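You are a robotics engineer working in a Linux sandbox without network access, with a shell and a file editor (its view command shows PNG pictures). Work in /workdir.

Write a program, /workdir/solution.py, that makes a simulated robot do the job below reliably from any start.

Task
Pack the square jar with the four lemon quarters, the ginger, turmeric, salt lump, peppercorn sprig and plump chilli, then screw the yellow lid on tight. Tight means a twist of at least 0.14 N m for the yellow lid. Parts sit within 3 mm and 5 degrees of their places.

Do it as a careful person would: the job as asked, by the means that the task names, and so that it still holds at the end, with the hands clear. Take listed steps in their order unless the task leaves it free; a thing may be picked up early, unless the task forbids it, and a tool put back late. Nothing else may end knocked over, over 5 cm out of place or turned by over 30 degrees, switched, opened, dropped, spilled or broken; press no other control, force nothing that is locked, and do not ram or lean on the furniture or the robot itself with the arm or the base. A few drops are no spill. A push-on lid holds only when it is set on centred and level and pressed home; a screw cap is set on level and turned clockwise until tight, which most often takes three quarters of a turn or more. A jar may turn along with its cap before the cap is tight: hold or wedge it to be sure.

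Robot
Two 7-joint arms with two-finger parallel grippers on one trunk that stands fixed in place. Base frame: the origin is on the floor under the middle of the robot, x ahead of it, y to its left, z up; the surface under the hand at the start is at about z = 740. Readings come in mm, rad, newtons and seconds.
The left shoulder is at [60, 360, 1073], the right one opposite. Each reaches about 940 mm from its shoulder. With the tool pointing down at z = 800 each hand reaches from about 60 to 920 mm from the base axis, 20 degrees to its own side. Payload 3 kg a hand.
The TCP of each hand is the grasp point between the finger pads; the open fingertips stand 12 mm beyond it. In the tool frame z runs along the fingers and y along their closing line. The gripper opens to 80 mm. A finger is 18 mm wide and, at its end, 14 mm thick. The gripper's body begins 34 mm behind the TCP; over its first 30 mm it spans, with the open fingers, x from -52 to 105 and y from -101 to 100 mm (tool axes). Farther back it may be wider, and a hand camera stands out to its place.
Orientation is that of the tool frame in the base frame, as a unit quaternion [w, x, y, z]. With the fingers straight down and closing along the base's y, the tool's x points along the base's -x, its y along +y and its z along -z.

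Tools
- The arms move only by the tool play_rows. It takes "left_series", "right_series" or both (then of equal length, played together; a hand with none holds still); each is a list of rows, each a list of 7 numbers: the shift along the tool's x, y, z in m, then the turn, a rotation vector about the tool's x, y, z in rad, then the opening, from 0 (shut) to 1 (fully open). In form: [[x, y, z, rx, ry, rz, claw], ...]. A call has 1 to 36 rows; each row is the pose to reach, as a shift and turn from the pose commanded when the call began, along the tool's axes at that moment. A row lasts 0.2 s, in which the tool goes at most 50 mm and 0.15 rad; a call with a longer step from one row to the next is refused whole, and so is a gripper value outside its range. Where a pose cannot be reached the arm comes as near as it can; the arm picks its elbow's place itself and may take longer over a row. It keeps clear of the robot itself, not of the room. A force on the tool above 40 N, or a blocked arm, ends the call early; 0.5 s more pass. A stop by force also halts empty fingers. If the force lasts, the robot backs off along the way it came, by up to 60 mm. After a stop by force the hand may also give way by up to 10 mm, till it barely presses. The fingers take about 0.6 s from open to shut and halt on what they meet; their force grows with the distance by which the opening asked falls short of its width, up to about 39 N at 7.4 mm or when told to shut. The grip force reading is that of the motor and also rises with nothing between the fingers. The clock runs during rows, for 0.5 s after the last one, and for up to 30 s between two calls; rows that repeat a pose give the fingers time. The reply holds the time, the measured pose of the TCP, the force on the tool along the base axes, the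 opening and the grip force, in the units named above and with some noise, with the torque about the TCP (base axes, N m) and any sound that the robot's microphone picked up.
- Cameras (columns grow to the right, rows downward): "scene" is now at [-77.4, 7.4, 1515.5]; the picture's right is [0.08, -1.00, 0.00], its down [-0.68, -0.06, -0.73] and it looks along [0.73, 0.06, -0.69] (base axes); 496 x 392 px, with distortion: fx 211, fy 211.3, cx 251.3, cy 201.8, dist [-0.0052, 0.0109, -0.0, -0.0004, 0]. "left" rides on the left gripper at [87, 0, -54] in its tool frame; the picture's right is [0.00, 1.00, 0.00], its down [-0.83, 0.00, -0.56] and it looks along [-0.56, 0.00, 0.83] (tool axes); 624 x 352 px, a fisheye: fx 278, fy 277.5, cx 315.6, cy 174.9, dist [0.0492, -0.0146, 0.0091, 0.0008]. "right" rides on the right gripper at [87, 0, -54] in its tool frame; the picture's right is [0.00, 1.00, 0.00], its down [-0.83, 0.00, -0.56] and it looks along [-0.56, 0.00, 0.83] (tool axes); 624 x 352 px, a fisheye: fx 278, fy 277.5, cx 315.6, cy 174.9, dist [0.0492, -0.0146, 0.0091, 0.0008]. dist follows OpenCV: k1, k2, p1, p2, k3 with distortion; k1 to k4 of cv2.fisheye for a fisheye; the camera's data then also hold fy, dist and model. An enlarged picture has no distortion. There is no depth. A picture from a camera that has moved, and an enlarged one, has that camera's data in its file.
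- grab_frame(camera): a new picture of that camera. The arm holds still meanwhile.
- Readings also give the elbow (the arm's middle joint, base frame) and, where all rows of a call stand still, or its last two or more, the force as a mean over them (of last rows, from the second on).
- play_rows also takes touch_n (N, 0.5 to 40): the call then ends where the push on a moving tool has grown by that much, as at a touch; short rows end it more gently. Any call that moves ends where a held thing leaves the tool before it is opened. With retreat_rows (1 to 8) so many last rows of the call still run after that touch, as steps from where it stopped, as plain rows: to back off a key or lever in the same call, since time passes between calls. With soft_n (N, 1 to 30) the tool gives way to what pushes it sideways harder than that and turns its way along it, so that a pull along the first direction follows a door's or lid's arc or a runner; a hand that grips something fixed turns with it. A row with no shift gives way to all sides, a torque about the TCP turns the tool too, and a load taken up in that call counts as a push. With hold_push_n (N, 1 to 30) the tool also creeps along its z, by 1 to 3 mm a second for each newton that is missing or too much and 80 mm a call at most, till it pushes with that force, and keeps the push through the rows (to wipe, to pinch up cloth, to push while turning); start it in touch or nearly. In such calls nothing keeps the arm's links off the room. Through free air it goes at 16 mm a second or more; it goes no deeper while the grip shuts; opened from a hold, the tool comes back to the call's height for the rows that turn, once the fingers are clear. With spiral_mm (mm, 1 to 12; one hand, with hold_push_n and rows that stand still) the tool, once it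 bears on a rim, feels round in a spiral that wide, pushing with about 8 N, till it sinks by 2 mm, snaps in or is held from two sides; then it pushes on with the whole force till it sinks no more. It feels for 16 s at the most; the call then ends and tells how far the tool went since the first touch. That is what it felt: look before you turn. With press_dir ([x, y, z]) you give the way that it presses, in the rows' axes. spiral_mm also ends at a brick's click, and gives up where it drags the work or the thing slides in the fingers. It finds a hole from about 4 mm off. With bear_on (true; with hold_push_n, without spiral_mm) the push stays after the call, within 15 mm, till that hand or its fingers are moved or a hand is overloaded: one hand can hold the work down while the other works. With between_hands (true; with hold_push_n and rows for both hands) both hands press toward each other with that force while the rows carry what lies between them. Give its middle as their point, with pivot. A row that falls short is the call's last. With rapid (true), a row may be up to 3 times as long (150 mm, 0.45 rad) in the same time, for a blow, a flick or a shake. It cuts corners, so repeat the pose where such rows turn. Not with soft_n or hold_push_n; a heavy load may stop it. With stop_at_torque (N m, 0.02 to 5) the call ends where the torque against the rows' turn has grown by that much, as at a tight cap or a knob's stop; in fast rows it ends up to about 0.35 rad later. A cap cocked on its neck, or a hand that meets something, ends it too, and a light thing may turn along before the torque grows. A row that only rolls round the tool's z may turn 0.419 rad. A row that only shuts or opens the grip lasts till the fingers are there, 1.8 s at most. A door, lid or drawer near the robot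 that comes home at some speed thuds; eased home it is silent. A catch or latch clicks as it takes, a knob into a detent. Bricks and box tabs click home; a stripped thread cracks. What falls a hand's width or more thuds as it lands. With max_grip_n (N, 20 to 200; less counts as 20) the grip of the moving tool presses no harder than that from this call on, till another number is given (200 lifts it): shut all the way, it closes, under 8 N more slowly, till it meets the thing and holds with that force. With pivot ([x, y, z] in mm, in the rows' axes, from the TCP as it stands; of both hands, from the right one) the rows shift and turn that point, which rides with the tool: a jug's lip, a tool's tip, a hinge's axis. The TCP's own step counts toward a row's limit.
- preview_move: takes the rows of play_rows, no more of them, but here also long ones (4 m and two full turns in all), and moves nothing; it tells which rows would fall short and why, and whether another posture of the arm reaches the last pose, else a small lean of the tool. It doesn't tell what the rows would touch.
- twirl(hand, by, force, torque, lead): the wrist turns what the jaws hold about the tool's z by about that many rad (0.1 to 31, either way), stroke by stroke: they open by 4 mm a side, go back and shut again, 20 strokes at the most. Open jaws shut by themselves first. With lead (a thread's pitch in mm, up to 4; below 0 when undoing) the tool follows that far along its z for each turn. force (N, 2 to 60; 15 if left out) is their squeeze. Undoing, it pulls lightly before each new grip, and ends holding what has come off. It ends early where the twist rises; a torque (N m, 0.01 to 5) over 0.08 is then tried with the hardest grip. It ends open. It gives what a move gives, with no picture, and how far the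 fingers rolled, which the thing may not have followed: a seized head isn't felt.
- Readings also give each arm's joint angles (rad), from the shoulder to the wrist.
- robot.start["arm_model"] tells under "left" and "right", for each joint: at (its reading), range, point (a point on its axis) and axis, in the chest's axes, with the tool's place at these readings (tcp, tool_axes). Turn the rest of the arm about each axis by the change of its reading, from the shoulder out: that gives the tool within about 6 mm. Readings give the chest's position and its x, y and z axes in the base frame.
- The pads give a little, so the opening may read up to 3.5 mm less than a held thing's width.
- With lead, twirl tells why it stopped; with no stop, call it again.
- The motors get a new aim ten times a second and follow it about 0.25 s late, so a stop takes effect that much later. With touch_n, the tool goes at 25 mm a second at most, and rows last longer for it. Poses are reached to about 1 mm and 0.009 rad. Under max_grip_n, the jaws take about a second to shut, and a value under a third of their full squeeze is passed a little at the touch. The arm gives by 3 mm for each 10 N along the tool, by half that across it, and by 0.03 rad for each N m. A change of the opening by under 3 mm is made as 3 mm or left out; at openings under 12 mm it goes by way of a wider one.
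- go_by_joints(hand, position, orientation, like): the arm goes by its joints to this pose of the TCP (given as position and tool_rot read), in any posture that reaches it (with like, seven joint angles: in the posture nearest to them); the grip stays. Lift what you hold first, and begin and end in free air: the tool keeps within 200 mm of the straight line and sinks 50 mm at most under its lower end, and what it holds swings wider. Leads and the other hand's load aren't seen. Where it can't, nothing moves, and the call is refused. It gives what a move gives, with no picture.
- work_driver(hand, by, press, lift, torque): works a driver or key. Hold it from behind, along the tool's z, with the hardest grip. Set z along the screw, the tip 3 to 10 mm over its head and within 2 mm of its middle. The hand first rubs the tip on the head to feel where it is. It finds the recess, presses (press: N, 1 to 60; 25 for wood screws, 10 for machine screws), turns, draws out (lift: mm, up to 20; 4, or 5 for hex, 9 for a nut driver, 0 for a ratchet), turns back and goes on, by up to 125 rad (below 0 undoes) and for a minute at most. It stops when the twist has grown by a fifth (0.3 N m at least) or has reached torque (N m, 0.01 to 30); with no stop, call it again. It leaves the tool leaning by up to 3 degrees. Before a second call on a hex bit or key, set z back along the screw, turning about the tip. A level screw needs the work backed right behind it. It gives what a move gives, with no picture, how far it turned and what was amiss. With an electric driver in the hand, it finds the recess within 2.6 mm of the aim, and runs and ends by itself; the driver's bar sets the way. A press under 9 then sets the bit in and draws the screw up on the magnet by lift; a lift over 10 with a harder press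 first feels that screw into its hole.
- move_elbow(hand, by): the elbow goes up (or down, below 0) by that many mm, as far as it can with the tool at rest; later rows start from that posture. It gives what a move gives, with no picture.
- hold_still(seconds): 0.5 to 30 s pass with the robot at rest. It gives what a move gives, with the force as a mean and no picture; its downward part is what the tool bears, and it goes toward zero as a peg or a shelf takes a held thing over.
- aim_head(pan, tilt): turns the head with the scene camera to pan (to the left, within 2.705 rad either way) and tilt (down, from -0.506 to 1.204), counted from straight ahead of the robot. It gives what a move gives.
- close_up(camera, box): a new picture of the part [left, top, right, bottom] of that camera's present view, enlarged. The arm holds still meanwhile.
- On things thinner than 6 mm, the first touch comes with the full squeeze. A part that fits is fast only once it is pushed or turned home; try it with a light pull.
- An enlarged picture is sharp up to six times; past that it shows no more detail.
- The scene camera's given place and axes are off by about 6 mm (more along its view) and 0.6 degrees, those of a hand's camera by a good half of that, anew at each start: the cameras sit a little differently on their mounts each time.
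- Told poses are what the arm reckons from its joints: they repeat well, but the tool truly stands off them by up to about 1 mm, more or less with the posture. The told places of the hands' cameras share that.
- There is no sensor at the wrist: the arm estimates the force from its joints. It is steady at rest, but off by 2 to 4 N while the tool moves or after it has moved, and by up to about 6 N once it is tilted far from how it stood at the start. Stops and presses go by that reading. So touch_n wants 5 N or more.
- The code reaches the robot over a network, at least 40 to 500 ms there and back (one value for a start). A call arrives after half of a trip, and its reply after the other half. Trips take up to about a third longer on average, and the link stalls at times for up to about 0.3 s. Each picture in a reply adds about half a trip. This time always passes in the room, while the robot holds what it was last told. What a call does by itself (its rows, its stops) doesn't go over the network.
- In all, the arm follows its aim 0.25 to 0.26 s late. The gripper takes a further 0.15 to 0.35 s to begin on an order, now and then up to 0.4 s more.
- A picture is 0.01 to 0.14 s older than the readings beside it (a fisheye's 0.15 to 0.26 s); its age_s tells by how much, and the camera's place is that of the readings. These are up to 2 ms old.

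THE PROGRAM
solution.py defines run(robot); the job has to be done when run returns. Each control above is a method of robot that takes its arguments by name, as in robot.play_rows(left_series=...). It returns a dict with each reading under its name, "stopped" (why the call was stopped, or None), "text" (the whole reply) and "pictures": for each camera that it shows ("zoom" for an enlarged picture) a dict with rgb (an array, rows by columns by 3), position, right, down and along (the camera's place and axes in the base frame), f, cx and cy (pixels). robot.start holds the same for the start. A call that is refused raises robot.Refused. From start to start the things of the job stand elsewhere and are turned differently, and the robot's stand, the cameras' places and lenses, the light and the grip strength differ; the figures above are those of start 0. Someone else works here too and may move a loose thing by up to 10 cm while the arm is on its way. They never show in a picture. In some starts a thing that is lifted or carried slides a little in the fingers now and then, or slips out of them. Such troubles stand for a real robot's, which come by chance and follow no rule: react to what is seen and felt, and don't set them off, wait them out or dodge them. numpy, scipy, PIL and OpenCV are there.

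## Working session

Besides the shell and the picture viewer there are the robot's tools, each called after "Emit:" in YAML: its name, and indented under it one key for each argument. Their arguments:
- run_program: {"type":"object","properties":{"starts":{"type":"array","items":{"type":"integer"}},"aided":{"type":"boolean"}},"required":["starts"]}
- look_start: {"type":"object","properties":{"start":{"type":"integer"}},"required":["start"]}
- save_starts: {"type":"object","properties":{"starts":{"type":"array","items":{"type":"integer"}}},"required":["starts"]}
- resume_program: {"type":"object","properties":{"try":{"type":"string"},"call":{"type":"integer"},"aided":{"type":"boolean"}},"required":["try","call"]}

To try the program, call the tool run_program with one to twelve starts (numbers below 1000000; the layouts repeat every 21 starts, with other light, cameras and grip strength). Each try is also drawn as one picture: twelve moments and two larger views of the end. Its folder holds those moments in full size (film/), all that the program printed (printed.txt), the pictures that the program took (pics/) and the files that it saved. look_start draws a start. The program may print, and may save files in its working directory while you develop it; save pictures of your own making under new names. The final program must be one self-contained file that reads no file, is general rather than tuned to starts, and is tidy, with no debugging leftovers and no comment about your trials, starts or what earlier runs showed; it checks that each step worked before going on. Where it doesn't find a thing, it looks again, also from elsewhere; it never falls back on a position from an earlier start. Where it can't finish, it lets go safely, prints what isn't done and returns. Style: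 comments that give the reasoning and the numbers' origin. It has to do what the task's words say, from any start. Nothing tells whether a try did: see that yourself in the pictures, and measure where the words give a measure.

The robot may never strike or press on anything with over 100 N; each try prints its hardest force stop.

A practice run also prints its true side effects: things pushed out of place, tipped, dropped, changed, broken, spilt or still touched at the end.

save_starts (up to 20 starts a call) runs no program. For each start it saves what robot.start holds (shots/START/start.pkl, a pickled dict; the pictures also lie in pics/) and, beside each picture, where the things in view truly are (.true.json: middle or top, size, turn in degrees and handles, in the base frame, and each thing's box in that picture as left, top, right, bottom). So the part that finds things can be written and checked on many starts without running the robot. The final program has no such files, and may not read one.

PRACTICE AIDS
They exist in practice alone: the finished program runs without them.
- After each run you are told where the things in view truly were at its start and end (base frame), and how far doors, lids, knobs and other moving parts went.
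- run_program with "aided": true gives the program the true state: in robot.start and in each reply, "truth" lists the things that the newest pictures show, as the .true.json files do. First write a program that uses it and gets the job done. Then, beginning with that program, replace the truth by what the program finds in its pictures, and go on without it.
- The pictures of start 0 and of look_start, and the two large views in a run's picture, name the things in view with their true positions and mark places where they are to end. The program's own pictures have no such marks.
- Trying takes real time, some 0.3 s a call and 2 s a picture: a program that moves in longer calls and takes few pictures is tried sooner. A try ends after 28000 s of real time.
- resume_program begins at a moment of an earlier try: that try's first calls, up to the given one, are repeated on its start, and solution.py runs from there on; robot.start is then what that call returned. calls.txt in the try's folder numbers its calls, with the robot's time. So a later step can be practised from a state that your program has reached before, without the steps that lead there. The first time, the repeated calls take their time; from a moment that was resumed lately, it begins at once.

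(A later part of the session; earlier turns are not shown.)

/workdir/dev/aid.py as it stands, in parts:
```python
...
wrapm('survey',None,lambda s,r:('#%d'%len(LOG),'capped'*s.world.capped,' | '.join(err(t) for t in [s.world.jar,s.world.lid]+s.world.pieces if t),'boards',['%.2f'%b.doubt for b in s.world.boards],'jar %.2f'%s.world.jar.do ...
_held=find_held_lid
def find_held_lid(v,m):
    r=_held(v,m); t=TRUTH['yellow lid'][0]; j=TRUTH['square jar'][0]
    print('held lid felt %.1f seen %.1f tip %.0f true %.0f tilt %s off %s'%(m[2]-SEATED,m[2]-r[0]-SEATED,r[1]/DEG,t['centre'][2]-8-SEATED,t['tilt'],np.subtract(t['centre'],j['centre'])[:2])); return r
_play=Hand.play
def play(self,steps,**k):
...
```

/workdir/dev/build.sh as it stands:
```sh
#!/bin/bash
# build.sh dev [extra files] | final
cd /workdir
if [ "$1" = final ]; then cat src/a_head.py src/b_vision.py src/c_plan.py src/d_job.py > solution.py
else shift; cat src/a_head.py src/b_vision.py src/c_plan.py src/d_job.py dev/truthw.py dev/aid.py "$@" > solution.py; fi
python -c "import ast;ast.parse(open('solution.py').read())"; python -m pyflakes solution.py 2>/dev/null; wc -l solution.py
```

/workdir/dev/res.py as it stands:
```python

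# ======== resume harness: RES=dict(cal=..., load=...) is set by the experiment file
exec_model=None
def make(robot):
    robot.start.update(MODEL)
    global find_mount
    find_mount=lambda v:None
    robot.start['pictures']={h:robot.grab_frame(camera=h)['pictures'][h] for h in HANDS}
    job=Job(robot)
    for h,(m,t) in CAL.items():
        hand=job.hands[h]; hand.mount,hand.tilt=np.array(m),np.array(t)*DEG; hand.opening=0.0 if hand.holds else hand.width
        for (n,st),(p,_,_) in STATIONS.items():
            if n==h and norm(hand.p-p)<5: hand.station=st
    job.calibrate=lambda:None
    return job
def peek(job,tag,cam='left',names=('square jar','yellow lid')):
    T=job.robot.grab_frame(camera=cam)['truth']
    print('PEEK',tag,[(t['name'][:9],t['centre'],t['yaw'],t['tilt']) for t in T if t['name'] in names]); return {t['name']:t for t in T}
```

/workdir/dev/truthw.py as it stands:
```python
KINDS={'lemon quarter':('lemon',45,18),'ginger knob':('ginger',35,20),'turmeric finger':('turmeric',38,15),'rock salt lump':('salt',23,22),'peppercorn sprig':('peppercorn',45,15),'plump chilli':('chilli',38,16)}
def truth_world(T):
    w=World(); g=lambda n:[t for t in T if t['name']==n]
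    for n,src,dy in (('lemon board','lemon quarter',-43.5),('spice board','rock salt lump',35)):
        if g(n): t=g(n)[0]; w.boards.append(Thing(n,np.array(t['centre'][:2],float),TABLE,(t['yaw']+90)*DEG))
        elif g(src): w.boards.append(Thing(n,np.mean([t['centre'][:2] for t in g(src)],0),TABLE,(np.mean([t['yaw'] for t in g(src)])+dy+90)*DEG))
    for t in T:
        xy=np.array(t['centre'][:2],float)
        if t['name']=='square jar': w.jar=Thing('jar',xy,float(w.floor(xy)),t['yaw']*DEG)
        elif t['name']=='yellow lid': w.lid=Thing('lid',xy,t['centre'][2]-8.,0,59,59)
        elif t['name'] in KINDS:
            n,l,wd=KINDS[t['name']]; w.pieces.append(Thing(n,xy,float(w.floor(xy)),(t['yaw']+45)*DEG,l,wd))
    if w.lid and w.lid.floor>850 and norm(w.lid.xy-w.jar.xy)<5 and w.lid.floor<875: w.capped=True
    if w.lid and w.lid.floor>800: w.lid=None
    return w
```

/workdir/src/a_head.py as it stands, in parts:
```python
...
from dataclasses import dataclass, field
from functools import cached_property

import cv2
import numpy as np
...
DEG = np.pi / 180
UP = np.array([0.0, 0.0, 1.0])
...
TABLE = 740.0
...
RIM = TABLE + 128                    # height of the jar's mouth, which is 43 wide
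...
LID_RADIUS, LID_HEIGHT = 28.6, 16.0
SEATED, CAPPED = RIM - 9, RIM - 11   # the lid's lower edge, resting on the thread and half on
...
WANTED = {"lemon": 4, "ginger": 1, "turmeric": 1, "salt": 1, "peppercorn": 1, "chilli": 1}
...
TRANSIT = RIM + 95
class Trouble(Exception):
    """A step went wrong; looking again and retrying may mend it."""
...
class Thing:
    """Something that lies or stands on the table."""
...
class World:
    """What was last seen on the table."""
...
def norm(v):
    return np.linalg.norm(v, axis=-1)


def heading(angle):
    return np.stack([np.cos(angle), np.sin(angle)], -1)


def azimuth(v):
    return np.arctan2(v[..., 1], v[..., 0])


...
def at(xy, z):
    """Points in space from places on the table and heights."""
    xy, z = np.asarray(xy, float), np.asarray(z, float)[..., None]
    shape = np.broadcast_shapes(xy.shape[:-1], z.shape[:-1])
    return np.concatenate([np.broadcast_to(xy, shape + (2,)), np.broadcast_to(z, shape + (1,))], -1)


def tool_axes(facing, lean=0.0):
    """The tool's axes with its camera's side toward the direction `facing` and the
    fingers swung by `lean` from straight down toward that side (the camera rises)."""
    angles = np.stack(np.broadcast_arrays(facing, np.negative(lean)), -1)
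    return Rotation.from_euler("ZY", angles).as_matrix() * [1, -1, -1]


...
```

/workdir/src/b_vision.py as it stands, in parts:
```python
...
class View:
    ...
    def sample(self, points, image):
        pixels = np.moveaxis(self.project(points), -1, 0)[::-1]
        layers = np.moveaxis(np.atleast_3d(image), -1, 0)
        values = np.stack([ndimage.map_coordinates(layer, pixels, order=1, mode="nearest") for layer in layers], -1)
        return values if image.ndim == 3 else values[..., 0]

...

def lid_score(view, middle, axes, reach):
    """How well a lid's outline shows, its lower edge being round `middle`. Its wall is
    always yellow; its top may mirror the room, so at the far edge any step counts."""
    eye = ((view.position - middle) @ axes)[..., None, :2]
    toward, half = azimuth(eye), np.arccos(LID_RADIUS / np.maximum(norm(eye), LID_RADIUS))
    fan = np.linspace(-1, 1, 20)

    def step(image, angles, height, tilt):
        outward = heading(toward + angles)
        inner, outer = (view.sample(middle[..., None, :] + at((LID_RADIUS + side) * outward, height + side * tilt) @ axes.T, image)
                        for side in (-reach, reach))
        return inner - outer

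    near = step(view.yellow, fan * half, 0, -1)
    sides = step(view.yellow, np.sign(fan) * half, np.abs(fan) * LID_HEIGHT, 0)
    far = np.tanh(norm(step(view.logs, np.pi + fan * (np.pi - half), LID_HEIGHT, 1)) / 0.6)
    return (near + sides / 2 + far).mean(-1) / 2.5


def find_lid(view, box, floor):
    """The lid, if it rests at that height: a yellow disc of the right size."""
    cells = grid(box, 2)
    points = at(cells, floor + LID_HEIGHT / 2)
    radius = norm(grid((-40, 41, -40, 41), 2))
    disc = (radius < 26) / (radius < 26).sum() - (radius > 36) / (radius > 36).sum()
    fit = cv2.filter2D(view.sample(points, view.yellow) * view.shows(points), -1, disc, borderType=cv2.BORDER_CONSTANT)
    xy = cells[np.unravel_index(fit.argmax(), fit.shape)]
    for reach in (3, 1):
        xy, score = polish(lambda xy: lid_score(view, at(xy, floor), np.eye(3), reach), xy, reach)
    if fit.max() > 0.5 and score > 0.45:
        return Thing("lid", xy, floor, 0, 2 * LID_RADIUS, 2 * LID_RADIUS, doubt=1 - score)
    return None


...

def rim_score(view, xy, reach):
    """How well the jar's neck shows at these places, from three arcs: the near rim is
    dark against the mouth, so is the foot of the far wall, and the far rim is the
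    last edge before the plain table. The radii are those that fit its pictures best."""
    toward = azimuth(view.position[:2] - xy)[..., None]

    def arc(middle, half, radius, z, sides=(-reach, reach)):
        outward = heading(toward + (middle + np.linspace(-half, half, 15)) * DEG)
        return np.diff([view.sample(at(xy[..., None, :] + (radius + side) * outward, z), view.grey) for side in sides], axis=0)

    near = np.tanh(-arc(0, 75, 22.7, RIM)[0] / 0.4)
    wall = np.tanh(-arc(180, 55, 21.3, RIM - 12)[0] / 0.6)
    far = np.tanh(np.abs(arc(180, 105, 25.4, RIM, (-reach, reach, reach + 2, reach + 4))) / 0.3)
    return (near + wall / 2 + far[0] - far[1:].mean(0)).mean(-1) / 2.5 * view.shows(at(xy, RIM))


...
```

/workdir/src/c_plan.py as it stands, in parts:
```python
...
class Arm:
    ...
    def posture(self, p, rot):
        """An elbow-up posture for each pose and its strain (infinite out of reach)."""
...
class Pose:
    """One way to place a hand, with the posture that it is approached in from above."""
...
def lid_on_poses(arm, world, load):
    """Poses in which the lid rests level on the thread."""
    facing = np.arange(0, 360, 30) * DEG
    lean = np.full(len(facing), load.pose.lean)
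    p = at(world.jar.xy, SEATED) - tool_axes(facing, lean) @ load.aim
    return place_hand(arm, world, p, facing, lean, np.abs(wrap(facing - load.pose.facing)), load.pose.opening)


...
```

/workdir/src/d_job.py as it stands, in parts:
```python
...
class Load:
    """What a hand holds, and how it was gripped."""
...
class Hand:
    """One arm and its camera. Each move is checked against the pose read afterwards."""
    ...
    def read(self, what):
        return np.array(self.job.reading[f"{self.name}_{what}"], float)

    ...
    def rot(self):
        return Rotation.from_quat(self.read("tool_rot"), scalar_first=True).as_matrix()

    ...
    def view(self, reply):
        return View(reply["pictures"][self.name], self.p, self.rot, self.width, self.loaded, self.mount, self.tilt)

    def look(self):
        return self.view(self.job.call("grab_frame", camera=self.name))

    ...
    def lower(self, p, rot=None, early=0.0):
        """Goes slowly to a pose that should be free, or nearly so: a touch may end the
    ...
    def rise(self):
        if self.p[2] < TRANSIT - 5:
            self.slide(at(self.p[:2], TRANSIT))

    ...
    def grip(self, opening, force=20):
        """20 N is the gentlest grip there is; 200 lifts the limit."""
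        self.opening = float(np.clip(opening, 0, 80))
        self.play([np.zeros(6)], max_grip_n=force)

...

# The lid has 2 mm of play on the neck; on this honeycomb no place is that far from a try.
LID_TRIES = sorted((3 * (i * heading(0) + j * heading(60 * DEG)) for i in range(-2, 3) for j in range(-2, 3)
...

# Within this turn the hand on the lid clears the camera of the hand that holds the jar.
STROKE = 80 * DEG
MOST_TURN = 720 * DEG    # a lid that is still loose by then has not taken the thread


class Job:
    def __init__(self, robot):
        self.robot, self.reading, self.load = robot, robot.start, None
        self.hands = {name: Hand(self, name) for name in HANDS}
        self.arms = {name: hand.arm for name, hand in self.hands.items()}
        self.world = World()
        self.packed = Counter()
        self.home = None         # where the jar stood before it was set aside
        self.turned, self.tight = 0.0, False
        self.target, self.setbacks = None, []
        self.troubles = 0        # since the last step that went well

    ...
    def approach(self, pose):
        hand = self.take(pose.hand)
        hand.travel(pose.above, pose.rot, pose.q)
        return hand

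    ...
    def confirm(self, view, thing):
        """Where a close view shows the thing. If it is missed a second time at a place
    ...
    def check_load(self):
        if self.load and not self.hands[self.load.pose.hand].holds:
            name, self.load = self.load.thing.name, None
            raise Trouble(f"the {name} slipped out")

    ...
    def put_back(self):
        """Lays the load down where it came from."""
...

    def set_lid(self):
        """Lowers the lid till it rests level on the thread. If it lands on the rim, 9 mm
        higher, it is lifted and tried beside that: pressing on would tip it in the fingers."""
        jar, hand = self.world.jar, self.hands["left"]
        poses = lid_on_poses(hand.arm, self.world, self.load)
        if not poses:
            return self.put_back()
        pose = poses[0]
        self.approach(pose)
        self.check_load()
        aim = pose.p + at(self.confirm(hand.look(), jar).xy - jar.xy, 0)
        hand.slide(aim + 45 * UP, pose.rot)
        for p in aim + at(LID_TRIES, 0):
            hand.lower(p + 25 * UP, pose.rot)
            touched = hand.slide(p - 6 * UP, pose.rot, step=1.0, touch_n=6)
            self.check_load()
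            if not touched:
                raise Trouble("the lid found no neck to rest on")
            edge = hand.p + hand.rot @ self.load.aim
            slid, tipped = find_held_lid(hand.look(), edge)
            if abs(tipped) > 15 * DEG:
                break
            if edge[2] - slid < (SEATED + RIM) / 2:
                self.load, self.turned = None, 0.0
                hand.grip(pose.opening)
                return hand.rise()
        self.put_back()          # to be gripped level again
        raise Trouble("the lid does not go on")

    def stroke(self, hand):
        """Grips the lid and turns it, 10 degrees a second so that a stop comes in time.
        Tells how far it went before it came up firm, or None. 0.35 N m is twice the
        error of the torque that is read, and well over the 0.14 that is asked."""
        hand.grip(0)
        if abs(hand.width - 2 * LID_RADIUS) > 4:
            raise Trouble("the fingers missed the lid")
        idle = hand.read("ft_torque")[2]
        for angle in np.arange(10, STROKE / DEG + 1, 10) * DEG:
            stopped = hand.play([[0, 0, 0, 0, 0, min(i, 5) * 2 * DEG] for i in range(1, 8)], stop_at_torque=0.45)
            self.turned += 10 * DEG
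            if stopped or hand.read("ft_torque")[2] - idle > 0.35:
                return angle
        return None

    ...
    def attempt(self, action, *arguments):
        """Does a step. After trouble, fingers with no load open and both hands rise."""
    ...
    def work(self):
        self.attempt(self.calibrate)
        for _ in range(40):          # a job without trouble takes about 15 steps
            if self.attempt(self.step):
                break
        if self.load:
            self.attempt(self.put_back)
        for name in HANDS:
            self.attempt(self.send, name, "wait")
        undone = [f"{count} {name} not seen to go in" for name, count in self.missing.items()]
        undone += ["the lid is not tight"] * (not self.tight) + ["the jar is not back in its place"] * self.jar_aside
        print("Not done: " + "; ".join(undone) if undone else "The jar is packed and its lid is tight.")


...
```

Emit:
resume_program:
  try: "043_start85"
  call: 269
  aided: true

```text
start 85: the program ran to its end; ended at 836 s after 99 calls; force stops 0; side effects: none; picture: runs/045_start85/film.png
truly, at the start (base frame, mm): square jar middle [808.0, 74.0, 804.0], turned -70.0 degrees; lemon quarter middle [720.0, 379.0, 759.0], turned -73.0 degrees; lemon quarter middle [688.0, 305.0, 759.0], turned -48.0 degrees; lemon quarter middle [810.0, 345.0, 759.0], turned -56.0 degrees; lemon quarter middle [781.0, 275.0, 759.0], turned -81.0 degrees; ginger knob middle [752.0, -40.0, 759.0], turned -50.0 degrees; turmeric finger middle [757.0, -123.0, 758.0], turned -35.0 degrees; rock salt lump middle [817.0, -82.0, 759.0], turned -125.0 degrees; peppercorn sprig middle [876.0, -36.0, 757.0], turned -40.0 degrees; plump chilli middle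 [877.0, -133.0, 757.0], turned -43.0 degrees; yellow lid middle [647.0, 57.0, 748.0], turned -63.0 degrees; spice board middle [817.0, -81.0, 745.0], turned -90.0 degrees
truly, at the end (base frame, mm): square jar middle [811.0, 105.0, 804.0], turned -73.0 degrees; yellow lid middle [811.0, 105.0, 863.0], turned -65.0 degrees
```

```bash
cd /workdir && grep -v '   turned\|stopped in row' runs/045_start85/out.txt | cut -c1-200 | head -70; grep '   turned' runs/045_start85/out.txt | tail -3
```

```text
PEEK start [('square ja', [810.0, 107.0, 804.0], -70.0, 0), ('yellow li', [809.0, 106.0, 955.0], -63.0, 0)]
       confirm jar 0.9/-20 doubt 0.27 
held lid felt 8.7 seen 8.7 tip 0 true 9 tilt 1 off [ 5. -3.]
held lid felt 3.1 seen 3.6 tip -12 true 4 tilt 11 off [4. 0.]
PEEK set [('square ja', [810.0, 107.0, 804.0], -69.0, 0), ('yellow li', [810.0, 107.0, 867.0], -62.0, 0)]
   [647] moved yellow lid [814.0, 107.0, 871.0] -> [810.0, 107.0, 867.0] yaw -63.0 -62.0 tilt 0
       survey #5 capped jar 3.8/-1 boards ['0.10', '0.04'] jar 0.00
[651] #5 screw
       confirm lid 1.1 doubt 0.19 
       confirm lid 1.0 doubt 0.20 
   [823] moved yellow lid [811.0, 107.0, 867.0] -> [811.0, 105.0, 863.0] yaw -62.0 -65.0 tilt 0
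       survey #9 capped jar 1.4/3 boards ['0.10', '0.03'] jar 0.00
The jar is packed and its lid is tight.
end 836.0 cpu 9 [('plump ', 786.0), ('rock s', 781.0), ('ginger', 773.0), ('pepper', 800.0), ('lemon ', 752.0), ('lemon ', 760.0), ('lemon ', 760.0), ('lemon ', 758.0), ('turmer', 780.0)]
   turned 360 torque 0.17 False [810.3 106.1 871.4] [-1.   1.7  0.7] 57.6
   turned 370 torque -0.26 True [810.3 105.9 871.5] [-1.8  1.8 -0.5] 57.4
   turned 380 torque 0.00 True [810.4 105.4 871.6] [-1.6 -1.3  0.4] 57.8
```

```bash
cd /workdir && grep -h '  seat \[' runs/0[34]*/out.txt | sed -E 's/.*\[//; s/\]//' | awk '{print $3}' | sort -n | uniq -c | tr '\n' ';'; python - <<'EOF'
p='src/b_vision.py'; s=open(p).read()
a=s.index('def find_held_lid'); b=s.index('def rim_score')
s=s[:a]+s[b:]
s=s.replace("def lid_score(view, middle, axes, reach):","def lid_score(view, middle, reach):")
s=s.replace("eye = ((view.position - middle) @ axes)[..., None, :2]","eye = (view.position - middle)[:2]")
s=s.replace("toward, half = azimuth(eye), np.arccos(LID_RADIUS / np.maximum(norm(eye), LID_RADIUS))","toward, half = azimuth(eye), np.arccos(LID_RADIUS / max(norm(eye), LID_RADIUS))")
s=s.replace("view.sample(middle[..., None, :] + at((LID_RADIUS + side) * outward, height + side * tilt) @ axes.T, image)","view.sample(middle + at((LID_RADIUS + side) * outward, height + side * tilt), image)")
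s=s.replace("(near + sides / 2 + far).mean(-1) / 2.5","(near + sides / 2 + far).mean() / 2.5")
s=s.replace("lid_score(view, at(xy, floor), np.eye(3), reach)","lid_score(view, at(xy, floor), reach)")
open(p,'w').write(s)

p='src/a_head.py'; s=open(p).read()
s=s.replace("from functools import cached_property\n","from functools import cached_property\nfrom itertools import cycle, islice\n")
open(p,'w').write(s)

p='src/d_job.py'; s=open(p).read()
a=s.index('    def set_lid'); b=s.index('    def stroke')
s=s[:a]+'''    def set_lid(self):
        """Lowers the lid till it rests on the thread. If it lands on the rim, it is lifted
        and tried beside that, since pressing on would cock it. If it stops at any other
        height, it has slid or tipped in the fingers and is laid down to be gripped afresh."""
        jar, hand = self.world.jar, self.hands["left"]
        poses = lid_on_poses(hand.arm, self.world, self.load)
        if not poses:
            return self.put_back()
        pose = poses[0]
        self.approach(pose)
        self.check_load()
        aim = pose.p + at(self.confirm(hand.look(), jar).xy - jar.xy, 0)
        hand.slide(aim + 45 * UP, pose.rot)
        for offset in islice(self.lid_tries, len(LID_TRIES)):
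            p = aim + at(offset, 0)
            hand.lower(p + 25 * UP, pose.rot)
            touched = hand.slide(p - 6 * UP, pose.rot, step=1.0, touch_n=6)
            self.check_load()
            if not touched:
                raise Trouble("the lid found no neck to rest on")
            gap = hand.p[2] - p[2]
            if gap < 2:          # twice the arm's error
                self.load, self.turned = None, 0.0
                hand.grip(pose.opening)
                return hand.rise()
            if abs(SEATED + gap - RIM) > 2:
                break
        self.put_back()
        raise Trouble("the lid did not go on")

'''+s[b:]
a=s.index('# The lid has 2 mm of play'); b=s.index('# Within this turn')
s=s[:a]+'''# The lid is tried twice where the neck is seen, then round that. With its 2 mm of play
# this covers every place within 4 mm.
LID_TRIES = [*np.zeros((2, 2)), *3.3 * heading(np.arange(0, 360, 60) * DEG)]

'''+s[b:]
s=s.replace('''        self.turned, self.tight = 0.0, False
''','''        self.lid_tries, self.turned, self.tight = cycle(LID_TRIES), 0.0, False
''')
open(p,'w').write(s)
p='dev/aid.py'; s=open(p).read()
a=s.index('_held=find_held_lid'); b=s.index('_play=Hand.play')
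s=s[:a]+'''_slide=Hand.slide
def slide(self,p,rot=None,step=30.0,**k):
    r=_slide(self,p,rot,step,**k)
    if step==1.0:
        gap=self.p[2]-p[2]-6
        if gap>1 or PEEK:
            T={t['name']:t for t in self.job.robot.grab_frame(camera='left')['truth']}; t=T.get('yellow lid'); j=T.get('square jar')
            print('       seat %.1f'%gap,t and j and 'true %.0f tilt %s off %s'%(t['centre'][2]-8-SEATED,t['tilt'],np.subtract(t['centre'],j['centre'])[:2]))
        else: print('       seat %.1f'%gap)
    return r
Hand.slide=slide; PEEK=False
'''+s[b:]
open(p,'w').write(s)
EOF
cat > dev/x1.py <<'EOF'

CAL={'left':((90.3,0.9,-58.5),(-0.4,0.2,-0.2)),'right':((91.3,2.5,-53.4),(-0.1,0.1,0))}
PEEK=True
def main(job):
    hand=job.hands['left']; job.packed=Counter(WANTED)
    job.world=World(jar=Thing('jar',np.array([809.,107.]),angle=-70*DEG))
    lid=Thing('lid',np.array([646.,57.]),TABLE,0,57.2,57.2)
    facing=azimuth(hand.rot[:2,0]); q=hand.arm.posture(at(lid.xy,TRANSIT)[None],tool_axes(facing)[None])[0][0]
    job.load=Load(lid,Pose('left',at(lid.xy,756),facing,0.0,q,0,None,70),np.array([0,0,16.]))
    real=job.confirm
    def fake(v,t):
        r=real(v,t)
        return Thing('jar',r.xy+[4,0.5]) if job.load else r
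    job.confirm=fake
    job.attempt(job.set_lid); peek(job,'set')
    job.work()
EOF
dev/build.sh dev dev/model.py dev/res.py dev/x1.py
```

```text
      1 -0.4;      4 0.;      6 0.1;      6 0.2;      3 0.3;      6 0.4;      3 0.5;      1 0.6;      2 0.7;      1 0.8;      1 0.9;      1 4.2;1384 solution.py
```

Emit:
resume_program:
  try: "043_start85"
  call: 269
  aided: true

```text
start 85: the program ran to its end; ended at 936 s after 138 calls; force stops 0; side effects: none; picture: runs/046_start85/film.png
truly, at the start (base frame, mm): square jar middle [808.0, 74.0, 804.0], turned -70.0 degrees; lemon quarter middle [720.0, 379.0, 759.0], turned -73.0 degrees; lemon quarter middle [688.0, 305.0, 759.0], turned -48.0 degrees; lemon quarter middle [810.0, 345.0, 759.0], turned -56.0 degrees; lemon quarter middle [781.0, 275.0, 759.0], turned -81.0 degrees; ginger knob middle [752.0, -40.0, 759.0], turned -50.0 degrees; turmeric finger middle [757.0, -123.0, 758.0], turned -35.0 degrees; rock salt lump middle [817.0, -82.0, 759.0], turned -125.0 degrees; peppercorn sprig middle [876.0, -36.0, 757.0], turned -40.0 degrees; plump chilli middle [877.0, -133.0, 757.0], turned -43.0 degrees; yellow lid middle [647.0, 57.0, 748.0], turned -63.0 degrees; spice board middle [817.0, -81.0, 745.0], turned -90.0 degrees
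truly, at the end (base frame, mm): square jar middle [811.0, 106.0, 804.0], turned -72.0 degrees; yellow lid middle [811.0, 106.0, 863.0], turned -80.0 degrees
```

```bash
cd /workdir && grep -v '   turned\|stopped in row' runs/046_start85/out.txt | cut -c1-200 | head -70
```

```text
       confirm jar 0.8/-20 doubt 0.24 
       seat 6.2 true 7 tilt 11 off [5. 1.]
[629] #1 put_back
Trouble: the lid did not go on
PEEK set [('square ja', [810.0, 107.0, 804.0], -70.0, 0), ('yellow li', [644.0, 57.0, 748.0], -62.0, 0)]
   [653] moved yellow lid [809.0, 106.0, 955.0] -> [644.0, 57.0, 748.0] yaw -63.0 -62.0 tilt 0
       survey #5  jar 0.3/0 | lid 0.4 boards ['0.15', '0.03'] jar 0.62
[674] #5 fetch lid [643.6  56.8] left facing 105 lean 0 cost 0.0
       confirm lid 0.8 doubt 0.05 
       fetch width 58.1 force 19.7
       confirm jar 0.6/-20 doubt 0.38 
       seat 9.0 true 9 tilt 0 off [4. 1.]
       seat 9.0 true 9 tilt 0 off [7. 1.]
       seat 8.7 true 9 tilt 0 off [6. 3.]
       seat 8.8 true 9 tilt 0 off [2. 3.]
       seat 0.1 true 0 tilt 0 off [0. 0.]
   [750] moved yellow lid [810.0, 106.0, 955.0] -> [811.0, 107.0, 867.0] yaw -77.0 -77.0 tilt 0
       survey #9 capped jar 3.1/0 boards ['0.10', '0.03'] jar 0.00
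[753] #9 screw
       confirm lid 0.6 doubt 0.20 
       confirm lid 0.9 doubt 0.19 
   [924] moved yellow lid [811.0, 107.0, 867.0] -> [811.0, 106.0, 863.0] yaw -77.0 -80.0 tilt 0
       survey #13 capped jar 1.3/2 boards ['0.11', '0.04'] jar 0.00
The jar is packed and its lid is tight.
end 935.9 cpu 16 [('pepper', 800.0), ('plump ', 785.0), ('rock s', 781.0)]
```

```bash
cd /workdir && sed -n '/#13 screw/,/survey #19/p' runs/044_start73/out.txt | cut -c1-200
```

```text
[650] #13 screw
       confirm lid 2.8 doubt 0.51 
   [676] moved yellow lid [775.0, 118.0, 869.0] -> [773.0, 121.0, 869.0] yaw -85.0 -83.0 tilt 27
   [676] moved square jar [766.0, 113.0, 804.0] -> [764.0, 115.0, 804.0] yaw -78.0 -77.0 tilt 0
       confirm lid 3.0 doubt 0.43 
   turned 10 torque -0.03 False [774.3 118.  875.5] [-2.4 -0.6  1.5] 59.4
   turned 20 torque 0.00 False [774.6 118.2 875.3] [ 0.6 -1.1  1.5] 59.4
   turned 30 torque 0.01 False [775.  117.6 875.1] [ 2.  -1.6  1.8] 59.4
   turned 40 torque 0.16 False [774.7 117.3 875.6] [ 0.5 -2.8  2.3] 59.4
   turned 50 torque -0.01 False [775.1 116.3 876.2] [ 1.1 -4.4  1.9] 59.4
   turned 60 torque 0.06 False [775.1 115.3 876.5] [ 1.5 -4.9  2.3] 59.4
   turned 70 torque 0.06 False [774.4 114.7 876.8] [ 2.4 -7.2  3.3] 59.4
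   turned 80 torque 0.09 False [774.1 113.4 877.1] [ 0.5 -8.4  2.7] 59.4
Trouble: the left arm fell short
   [723] moved yellow lid [773.0, 121.0, 869.0] -> [948.0, 42.0, 748.0] yaw -83.0 -51.0 tilt 180
       survey #19  jar 1.6/-2 | lid 2.5 boards ['0.10', '0.16'] jar 0.53
```

```bash
cd /workdir && python - <<'EOF'
p='src/d_job.py'; s=open(p).read()
s=s.replace('''MOST_TURN = 720 * DEG    # a lid that is still loose by then has not taken the thread
''','''# A lid that binds sooner is cocked; one still loose later has not taken the thread.
LEAST_TURN, MOST_TURN = 180 * DEG, 720 * DEG
''')
s=s.replace('''        undone += ["the lid is not tight"] * (not self.tight) + ["the jar is not back in its place"] * self.jar_aside
''','''        undone += ["the lid is not screwed home"] * (not self.tight or self.turned < LEAST_TURN)
        undone += ["the jar is not back in its place"] * self.jar_aside
''')
open(p,'w').write(s)
EOF
cat > dev/sum.sh <<'EOF'
#!/bin/bash
# one-paragraph digest of each run of a batch
for d in /workdir/runs/$1_*; do echo "== $(basename $d): $(grep -E '#[0-9]+ (move_jar|screw|fetch|put_back)' $d/out.txt | sed -E 's/^\[[0-9]+\] #[0-9]+ //; s/fetch (...).*/\1/; s/move_jar/MJ/; s/ +/ /g' | tr '\n' ' ' | sed 's/lem /l/g; s/gin tur sal pep chi/gtspc/') | $(grep '   turned' $d/out.txt | tail -1 | cut -c4-14) |$(grep '  seat' $d/out.txt | tr -s ' '| tr '\n' ' ')"
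grep -E "Trouble|BELIEVED|!!!|Not done|heard|moved (square|lemon|ginger|turm|rock|plump|spice)|lemon at|stopped in" $d/out.txt | grep -v "'stroke'\|'set_lid'" | python3 -c "
import sys,re
for l in sys.stdin:
    m=re.search(r'moved (.*?) \[(.*?)\] -> \[(.*?)\] yaw (\S+) (\S+) tilt (\S+)',l)
    if m:
        a,b=eval(m[2]),eval(m[3])
        if m[1]=='square jar' and abs(float(m[4])-float(m[5]))<6 and m[6]=='0' and abs(a[2]-b[2])<1 and max(abs(a[0]-b[0]),abs(a[1]-b[1]))<35: continue
    print(l[:170].rstrip())" | uniq | head -${2:-14}; done
EOF
dev/build.sh dev
```

```text
1351 solution.py
```

Emit:
run_program:
  starts: [73,104,105,106,107,108,109,110,111,112,113,114]
  aided: true

```text
start 73: the program ran to its end; ended at 711 s after 303 calls; force stops 0; side effects: none; picture: runs/047_start73/film.png
truly, at the start (base frame, mm): square jar middle [769.0, 114.0, 804.0], turned -79.0 degrees; lemon quarter middle [768.0, 328.0, 759.0], turned -62.0 degrees; lemon quarter middle [750.0, 250.0, 759.0], turned -37.0 degrees; lemon quarter middle [863.0, 312.0, 759.0], turned -45.0 degrees; lemon quarter middle [847.0, 238.0, 759.0], turned -70.0 degrees; ginger knob middle [654.0, 1.0, 759.0], turned -47.0 degrees; turmeric finger middle [664.0, -83.0, 758.0], turned -32.0 degrees; rock salt lump middle [721.0, -38.0, 759.0], turned -122.0 degrees; peppercorn sprig middle [778.0, 11.0, 757.0], turned -37.0 degrees; plump chilli middle [784.0, -86.0, 757.0], turned -40.0 degrees; yellow lid middle [646.0, 114.0, 748.0], turned -84.0 degrees; spice board middle [722.0, -37.0, 745.0], turned -87.0 degrees
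truly, at the end (base frame, mm): square jar middle [769.0, 112.0, 804.0], turned -79.0 degrees; yellow lid middle [769.0, 112.0, 863.0], turned -84.0 degrees

start 104: the program ran to its end; ended at 720 s after 304 calls; force stops 0; side effects: none; picture: runs/047_start104/film.png
truly, at the start (base frame, mm): square jar middle [745.0, 89.0, 804.0], turned -86.0 degrees; lemon quarter middle [746.0, 382.0, 759.0], turned -80.0 degrees; lemon quarter middle [705.0, 313.0, 759.0], turned -55.0 degrees; lemon quarter middle [831.0, 337.0, 759.0], turned -63.0 degrees; lemon quarter middle [793.0, 272.0, 759.0], turned -88.0 degrees; ginger knob middle [639.0, -48.0, 759.0], turned -45.0 degrees; turmeric finger middle [652.0, -131.0, 758.0], turned -30.0 degrees; rock salt lump middle [707.0, -84.0, 759.0], turned -120.0 degrees; peppercorn sprig middle [761.0, -32.0, 757.0], turned -35.0 degrees; plump chilli middle [772.0, -128.0, 757.0], turned -37.0 degrees; yellow lid middle [632.0, 129.0, 748.0], turned -110.0 degrees; lemon board middle [773.0, 331.0, 745.0], turned -115.0 degrees; spice board middle [708.0, -83.0, 745.0], turned -85.0 degrees
truly, at the end (base frame, mm): square jar middle [746.0, 89.0, 804.0], turned -89.0 degrees; yellow lid middle [746.0, 89.0, 863.0], turned -128.0 degrees

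start 105: the program ran to its end; ended at 785 s after 318 calls; force stops 0; side effects: none; picture: runs/047_start105/film.png
truly, at the start (base frame, mm): square jar middle [752.0, 125.0, 804.0], turned -89.0 degrees; lemon quarter middle [719.0, 388.0, 759.0], turned -87.0 degrees; lemon quarter middle [670.0, 325.0, 759.0], turned -62.0 degrees; lemon quarter middle [798.0, 333.0, 759.0], turned -70.0 degrees; lemon quarter middle [752.0, 273.0, 759.0], turned -95.0 degrees; ginger knob middle [745.0, -6.0, 759.0], turned -57.0 degrees; turmeric finger middle [740.0, -90.0, 758.0], turned -42.0 degrees; rock salt lump middle [804.0, -56.0, 759.0], turned -132.0 degrees; peppercorn sprig middle [868.0, -17.0, 757.0], turned -47.0 degrees; plump chilli middle [858.0, -113.0, 757.0], turned -50.0 degrees; yellow lid middle [637.0, 146.0, 748.0], turned -103.0 degrees; spice board middle [805.0, -55.0, 745.0], turned -97.0 degrees; lemon board middle [739.0, 334.0, 745.0], turned -122.0 degrees
truly, at the end (base frame, mm): square jar middle [754.0, 125.0, 804.0], turned -90.0 degrees; yellow lid middle [754.0, 125.0, 863.0], turned -104.0 degrees

start 106: the program ran to its end; ended at 768 s after 358 calls; force stops 0; side effects: none; picture: runs/047_start106/film.png
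truly, at the start (base frame, mm): square jar middle [808.0, 74.0, 804.0], turned -70.0 degrees; lemon quarter middle [720.0, 379.0, 759.0], turned -73.0 degrees; lemon quarter middle [688.0, 305.0, 759.0], turned -48.0 degrees; lemon quarter middle [810.0, 345.0, 759.0], turned -56.0 degrees; lemon quarter middle [781.0, 275.0, 759.0], turned -81.0 degrees; ginger knob middle [752.0, -40.0, 759.0], turned -50.0 degrees; turmeric finger middle [757.0, -123.0, 758.0], turned -35.0 degrees; rock salt lump middle [817.0, -82.0, 759.0], turned -125.0 degrees; peppercorn sprig middle [876.0, -36.0, 757.0], turned -40.0 degrees; plump chilli middle [877.0, -133.0, 757.0], turned -43.0 degrees; yellow lid middle [647.0, 57.0, 748.0], turned -63.0 degrees; lemon board middle [753.0, 331.0, 745.0], turned -108.0 degrees; spice board middle [817.0, -81.0, 745.0], turned -90.0 degrees
truly, at the end (base frame, mm): square jar middle [802.0, 109.0, 804.0], turned -75.0 degrees; yellow lid middle [802.0, 109.0, 863.0], turned -53.0 degrees

start 107: the program ran to its end; ended at 814 s after 344 calls; force stops 0; side effects: none; picture: runs/047_start107/film.png
truly, at the start (base frame, mm): square jar middle [825.0, 120.0, 804.0], turned -107.0 degrees; lemon quarter middle [823.0, 316.0, 759.0], turned -35.0 degrees; lemon quarter middle [843.0, 239.0, 759.0], turned -10.0 degrees; lemon quarter middle [915.0, 345.0, 759.0], turned -18.0 degrees; lemon quarter middle [934.0, 273.0, 759.0], turned -43.0 degrees; ginger knob middle [624.0, -34.0, 759.0], turned -40.0 degrees; turmeric finger middle [644.0, -115.0, 758.0], turned -25.0 degrees; rock salt lump middle [695.0, -63.0, 759.0], turned -115.0 degrees; peppercorn sprig middle [745.0, -7.0, 757.0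], turned -30.0 degrees; plump chilli middle [764.0, -102.0, 757.0], turned -32.0 degrees; yellow lid middle [682.0, 97.0, 748.0], turned -125.0 degrees; spice board middle [696.0, -62.0, 745.0], turned -80.0 degrees
truly, at the end (base frame, mm): square jar middle [808.0, 116.0, 804.0], turned -108.0 degrees; yellow lid middle [808.0, 116.0, 863.0], turned -112.0 degrees

start 108: the program ran to its end; ended at 646 s after 303 calls; force stops 0; side effects: none; picture: runs/047_start108/film.png
truly, at the start (base frame, mm): square jar middle [763.0, 105.0, 804.0], turned -70.0 degrees; lemon quarter middle [728.0, 329.0, 759.0], turned -50.0 degrees; lemon quarter middle [727.0, 249.0, 759.0], turned -25.0 degrees; lemon quarter middle [825.0, 332.0, 759.0], turned -33.0 degrees; lemon quarter middle [824.0, 257.0, 759.0], turned -58.0 degrees; ginger knob middle [684.0, -49.0, 759.0], turned -48.0 degrees; turmeric finger middle [692.0, -132.0, 758.0], turned -33.0 degrees; rock salt lump middle [750.0, -89.0, 759.0], turned -123.0 degrees; peppercorn sprig middle [807.0, -41.0, 757.0], turned -38.0 degrees; plump chilli middle [812.0, -138.0, 757.0], turned -41.0 degrees; yellow lid middle [627.0, 135.0, 748.0], turned -81.0 degrees; spice board middle [751.0, -88.0, 745.0], turned -88.0 degrees
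truly, at the end (base frame, mm): square jar middle [763.0, 102.0, 804.0], turned -72.0 degrees; yellow lid middle [763.0, 102.0, 863.0], turned -101.0 degrees

start 109: the program ran to its end; ended at 666 s after 314 calls; force stops 0; side effects: none; picture: runs/047_start109/film.png
truly, at the start (base frame, mm): square jar middle [750.0, 123.0, 804.0], turned -96.0 degrees; lemon quarter middle [678.0, 329.0, 759.0], turned -49.0 degrees; lemon quarter middle [679.0, 249.0, 759.0], turned -24.0 degrees; lemon quarter middle [774.0, 335.0, 759.0], turned -32.0 degrees; lemon quarter middle [776.0, 260.0, 759.0], turned -57.0 degrees; ginger knob middle [728.0, -22.0, 759.0], turned -40.0 degrees; turmeric finger middle [748.0, -104.0, 758.0], turned -25.0 degrees; rock salt lump middle [799.0, -52.0, 759.0], turned -115.0 degrees; peppercorn sprig middle [849.0, 4.0, 757.0], turned -30.0 degrees; plump chilli middle [867.0, -91.0, 757.0], turned -32.0 degrees; yellow lid middle [660.0, 147.0, 748.0], turned -86.0 degrees; lemon board middle [727.0, 299.0, 745.0], turned -84.0 degrees; spice board middle [799.0, -51.0, 745.0], turned -80.0 degrees
truly, at the end (base frame, mm): square jar middle [751.0, 124.0, 804.0], turned -103.0 degrees; yellow lid middle [751.0, 124.0, 863.0], turned -107.0 degrees

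start 110: the program ran to its end; ended at 718 s after 322 calls; force stops 0; side effects: none; picture: runs/047_start110/film.png
truly, at the start (base frame, mm): square jar middle [774.0, 111.0, 804.0], turned -91.0 degrees; lemon quarter middle [711.0, 296.0, 759.0], turned -48.0 degrees; lemon quarter middle [713.0, 216.0, 759.0], turned -23.0 degrees; lemon quarter middle [808.0, 303.0, 759.0], turned -31.0 degrees; lemon quarter middle [809.0, 228.0, 759.0], turned -56.0 degrees; ginger knob middle [629.0, -21.0, 759.0], turned -44.0 degrees; turmeric finger middle [642.0, -104.0, 758.0], turned -29.0 degrees; rock salt lump middle [698.0, -57.0, 759.0], turned -119.0 degrees; peppercorn sprig middle [751.0, -5.0, 757.0], turned -34.0 degrees; plump chilli middle [763.0, -101.0, 757.0], turned -37.0 degrees; yellow lid middle [640.0, 120.0, 748.0], turned -95.0 degrees; spice board middle [698.0, -55.0, 745.0], turned -84.0 degrees; lemon board middle [761.0, 267.0, 745.0], turned -83.0 degrees
truly, at the end (base frame, mm): square jar middle [775.0, 110.0, 804.0], turned -97.0 degrees; yellow lid middle [775.0, 110.0, 863.0], turned -117.0 degrees

start 111: the program ran to its end; ended at 766 s after 326 calls; force stops 0; side effects: none; picture: runs/047_start111/film.png
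truly, at the start (base frame, mm): square jar middle [795.0, 125.0, 804.0], turned -102.0 degrees; lemon quarter middle [679.0, 351.0, 759.0], turned -42.0 degrees; lemon quarter middle [689.0, 271.0, 759.0], turned -17.0 degrees; lemon quarter middle [774.0, 368.0, 759.0], turned -25.0 degrees; lemon quarter middle [784.0, 293.0, 759.0], turned -50.0 degrees; ginger knob middle [688.0, -28.0, 759.0], turned -55.0 degrees; turmeric finger middle [686.0, -112.0, 758.0], turned -40.0 degrees; rock salt lump middle [749.0, -75.0, 759.0], turned -130.0 degrees; peppercorn sprig middle [811.0, -34.0, 757.0], turned -45.0 degrees; plump chilli middle [805.0, -131.0, 757.0], turned -47.0 degrees; yellow lid middle [663.0, 93.0, 748.0], turned -96.0 degrees; lemon board middle [732.0, 327.0, 745.0], turned -77.0 degrees; spice board middle [750.0, -74.0, 745.0], turned -95.0 degrees
truly, at the end (base frame, mm): square jar middle [797.0, 124.0, 804.0], turned -103.0 degrees; yellow lid middle [797.0, 124.0, 863.0], turned -97.0 degrees

start 112: the program ran to its end; ended at 644 s after 303 calls; force stops 0; side effects: none; picture: runs/047_start112/film.png
truly, at the start (base frame, mm): square jar middle [776.0, 138.0, 804.0], turned -83.0 degrees; lemon quarter middle [710.0, 333.0, 759.0], turned -28.0 degrees; lemon quarter middle [739.0, 258.0, 759.0], turned -3.0 degrees; lemon quarter middle [799.0, 372.0, 759.0], turned -11.0 degrees; lemon quarter middle [826.0, 302.0, 759.0], turned -36.0 degrees; ginger knob middle [624.0, 12.0, 759.0], turned -51.0 degrees; turmeric finger middle [628.0, -72.0, 758.0], turned -36.0 degrees; rock salt lump middle [688.0, -30.0, 759.0], turned -126.0 degrees; peppercorn sprig middle [747.0, 16.0, 757.0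], turned -41.0 degrees; plump chilli middle [748.0, -81.0, 757.0], turned -43.0 degrees; yellow lid middle [660.0, 120.0, 748.0], turned -89.0 degrees; spice board middle [689.0, -29.0, 745.0], turned -91.0 degrees
truly, at the end (base frame, mm): square jar middle [776.0, 137.0, 804.0], turned -83.0 degrees; yellow lid middle [776.0, 137.0, 863.0], turned -104.0 degrees

start 113: the program ran to its end; ended at 802 s after 346 calls; force stops 0; side effects: none; picture: runs/047_start113/film.png
truly, at the start (base frame, mm): square jar middle [797.0, 115.0, 804.0], turned -68.0 degrees; lemon quarter middle [710.0, 353.0, 759.0], turned -85.0 degrees; lemon quarter middle [663.0, 288.0, 759.0], turned -60.0 degrees; lemon quarter middle [791.0, 300.0, 759.0], turned -68.0 degrees; lemon quarter middle [747.0, 239.0, 759.0], turned -93.0 degrees; ginger knob middle [691.0, 2.0, 759.0], turned -65.0 degrees; turmeric finger middle [675.0, -81.0, 758.0], turned -50.0 degrees; rock salt lump middle [743.0, -56.0, 759.0], turned -140.0 degrees; peppercorn sprig middle [812.0, -26.0, 757.0], turned -55.0 degrees; plump chilli middle [788.0, -120.0, 757.0], turned -58.0 degrees; yellow lid middle [707.0, 123.0, 748.0], turned -87.0 degrees; spice board middle [744.0, -55.0, 745.0], turned -105.0 degrees
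truly, at the end (base frame, mm): square jar middle [793.0, 108.0, 804.0], turned -69.0 degrees; yellow lid middle [793.0, 108.0, 863.0], turned -103.0 degrees

start 114: the program ran to its end; ended at 672 s after 314 calls; force stops 0; side effects: none; picture: runs/047_start114/film.png
truly, at the start (base frame, mm): square jar middle [776.0, 99.0, 804.0], turned -121.0 degrees; lemon quarter middle [678.0, 374.0, 759.0], turned -66.0 degrees; lemon quarter middle [655.0, 297.0, 759.0], turned -41.0 degrees; lemon quarter middle [772.0, 351.0, 759.0], turned -49.0 degrees; lemon quarter middle [751.0, 278.0, 759.0], turned -74.0 degrees; ginger knob middle [739.0, -36.0, 759.0], turned -50.0 degrees; turmeric finger middle [744.0, -120.0, 758.0], turned -35.0 degrees; rock salt lump middle [804.0, -78.0, 759.0], turned -125.0 degrees; peppercorn sprig middle [862.0, -31.0, 757.0], turned -40.0 degrees; plump chilli middle [864.0, -128.0, 757.0], turned -42.0 degrees; yellow lid middle [652.0, 173.0, 748.0], turned -93.0 degrees; spice board middle [804.0, -77.0, 745.0], turned -90.0 degrees; lemon board middle [716.0, 330.0, 745.0], turned -101.0 degrees
truly, at the end (base frame, mm): square jar middle [775.0, 100.0, 804.0], turned -122.0 degrees; yellow lid middle [775.0, 100.0, 863.0], turned -78.0 degrees
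```

```bash
cd /workdir && dev/sum.sh 047
```

```text
== 047_start104: llllgtspc lid screw  | turned 390  | seat 0.7 
   [525] play_rows ['play', 'slide', 'slide'] stopped in row 31 (left hand): touch; the commanded pose now lies on t []
== 047_start105: llllgtspc lid screw  | turned 390  | seat 0.2 
   [574] play_rows ['play', 'slide', 'slide'] stopped in row 31 (left hand): touch; the commanded pose now lies on t []
== 047_start106: llllgin tur sal MJ [807.7 73.4] [800. 92.] pep chi MJ [799. 91.9] [800. 108.] lid screw  | turned 380  | seat 0.6 
   [588] play_rows ['play', 'slide', 'slide'] stopped in row 29 (left hand): touch; the commanded pose now lies on t []
== 047_start107: lMJ [823.2 121.2] [808. 116.] llllgtspc lid screw  | turned 380  | seat 0.2 
       survey #8  jar 1.4/2 | lid 1.0 | chi 1.7 | lem 4.7 | pep 1.6 | sal 1.6 | tur 1.4 | gin 3.9 | lem 5.5 | lem 2.5 | lem 8.8 !!![906.4 347.1] boards ['0.12', '0.06'] j
       survey #12  jar 2.1/2 | lid 3.0 | tur 1.4 | gin 3.8 | sal 2.4 | pep 2.9 | chi 3.2 | lem 7.5 | lem 9.4 !!![905.9 347.4] | lem 9.0 !!![925.9 276.8] boards ['0.12', '
       survey #15  jar 2.9/2 | lid 2.8 | gin 3.9 | tur 1.3 | sal 2.3 | pep 3.0 | chi 3.1 | lem 7.3 | lem 9.0 !!![906.3 347.4] | lem 8.8 !!![926.1 276.7] boards ['0.13', '
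       survey #19  jar 2.8/2 | lid 3.0 | tur 0.9 | gin 4.5 | sal 2.7 | pep 2.9 | chi 3.5 | lem 9.5 !!![905.8 347.6] | lem 9.3 !!![925.7 277.2] boards ['0.15', '0.06'] jar
       survey #23  jar 2.4/2 | lid 1.6 | gin 3.5 | tur 1.7 | sal 1.9 | pep 2.3 | chi 2.6 | lem 9.5 !!![925.7 276.6] boards ['0.13', '0.07'] jar 0.57
Trouble: the lemon is no longer there
       survey #26  jar 3.5/2 | lid 3.2 | gin 4.1 | tur 1.0 | sal 2.5 | pep 3.2 | chi 4.3 | lem 9.6 !!![925.6 276.7] boards ['0.14', '0.06'] jar 0.58
       confirm lem 9.6 !!![925.6 276.7] doubt 1.18 BELIEVED
   [615] play_rows ['play', 'slide', 'slide'] stopped in row 30 (left hand): touch; the commanded pose now lies on t []
== 047_start108: llllgtspc lid screw  | turned 380  | seat 0.7 
   [467] play_rows ['play', 'slide', 'slide'] stopped in row 29 (left hand): touch; the commanded pose now lies on t []
== 047_start109: llllgtspc lid screw  | turned 380  | seat 0.4 
   [492] play_rows ['play', 'slide', 'slide'] stopped in row 30 (left hand): touch; the commanded pose now lies on t []
== 047_start110: llllgtspc lid lid screw  | turned 390  | seat 0.2 
Trouble: the lid is no longer there
   [534] play_rows ['play', 'slide', 'slide'] stopped in row 29 (left hand): touch; the commanded pose now lies on t []
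== 047_start111: llllgtspc lid lid screw  | turned 380  | seat 0.3 
Trouble: the lid is no longer there
   [574] play_rows ['play', 'slide', 'slide'] stopped in row 31 (left hand): touch; the commanded pose now lies on t []
== 047_start112: llllgtspc lid screw  | turned 380  | seat 0.2 
   [463] play_rows ['play', 'slide', 'slide'] stopped in row 29 (left hand): touch; the commanded pose now lies on t []
== 047_start113: llllgtspc MJ [795.5 116.1] [792. 108.] lid screw  | turned 470  | seat 0.7 
   [566] play_rows ['play', 'slide', 'slide'] stopped in row 29 (left hand): touch; the commanded pose now lies on t []
== 047_start114: llllgtspc lid screw  | turned 380  | seat 0.4 
   [492] play_rows ['play', 'slide', 'slide'] stopped in row 31 (left hand): touch; the commanded pose now lies on t []
== 047_start73: llllgtspc lid screw  | turned 380  | seat 0.4 
   [513] play_rows ['play', 'slide', 'slide'] stopped in row 30 (left hand): touch; the commanded pose now lies on t []
```

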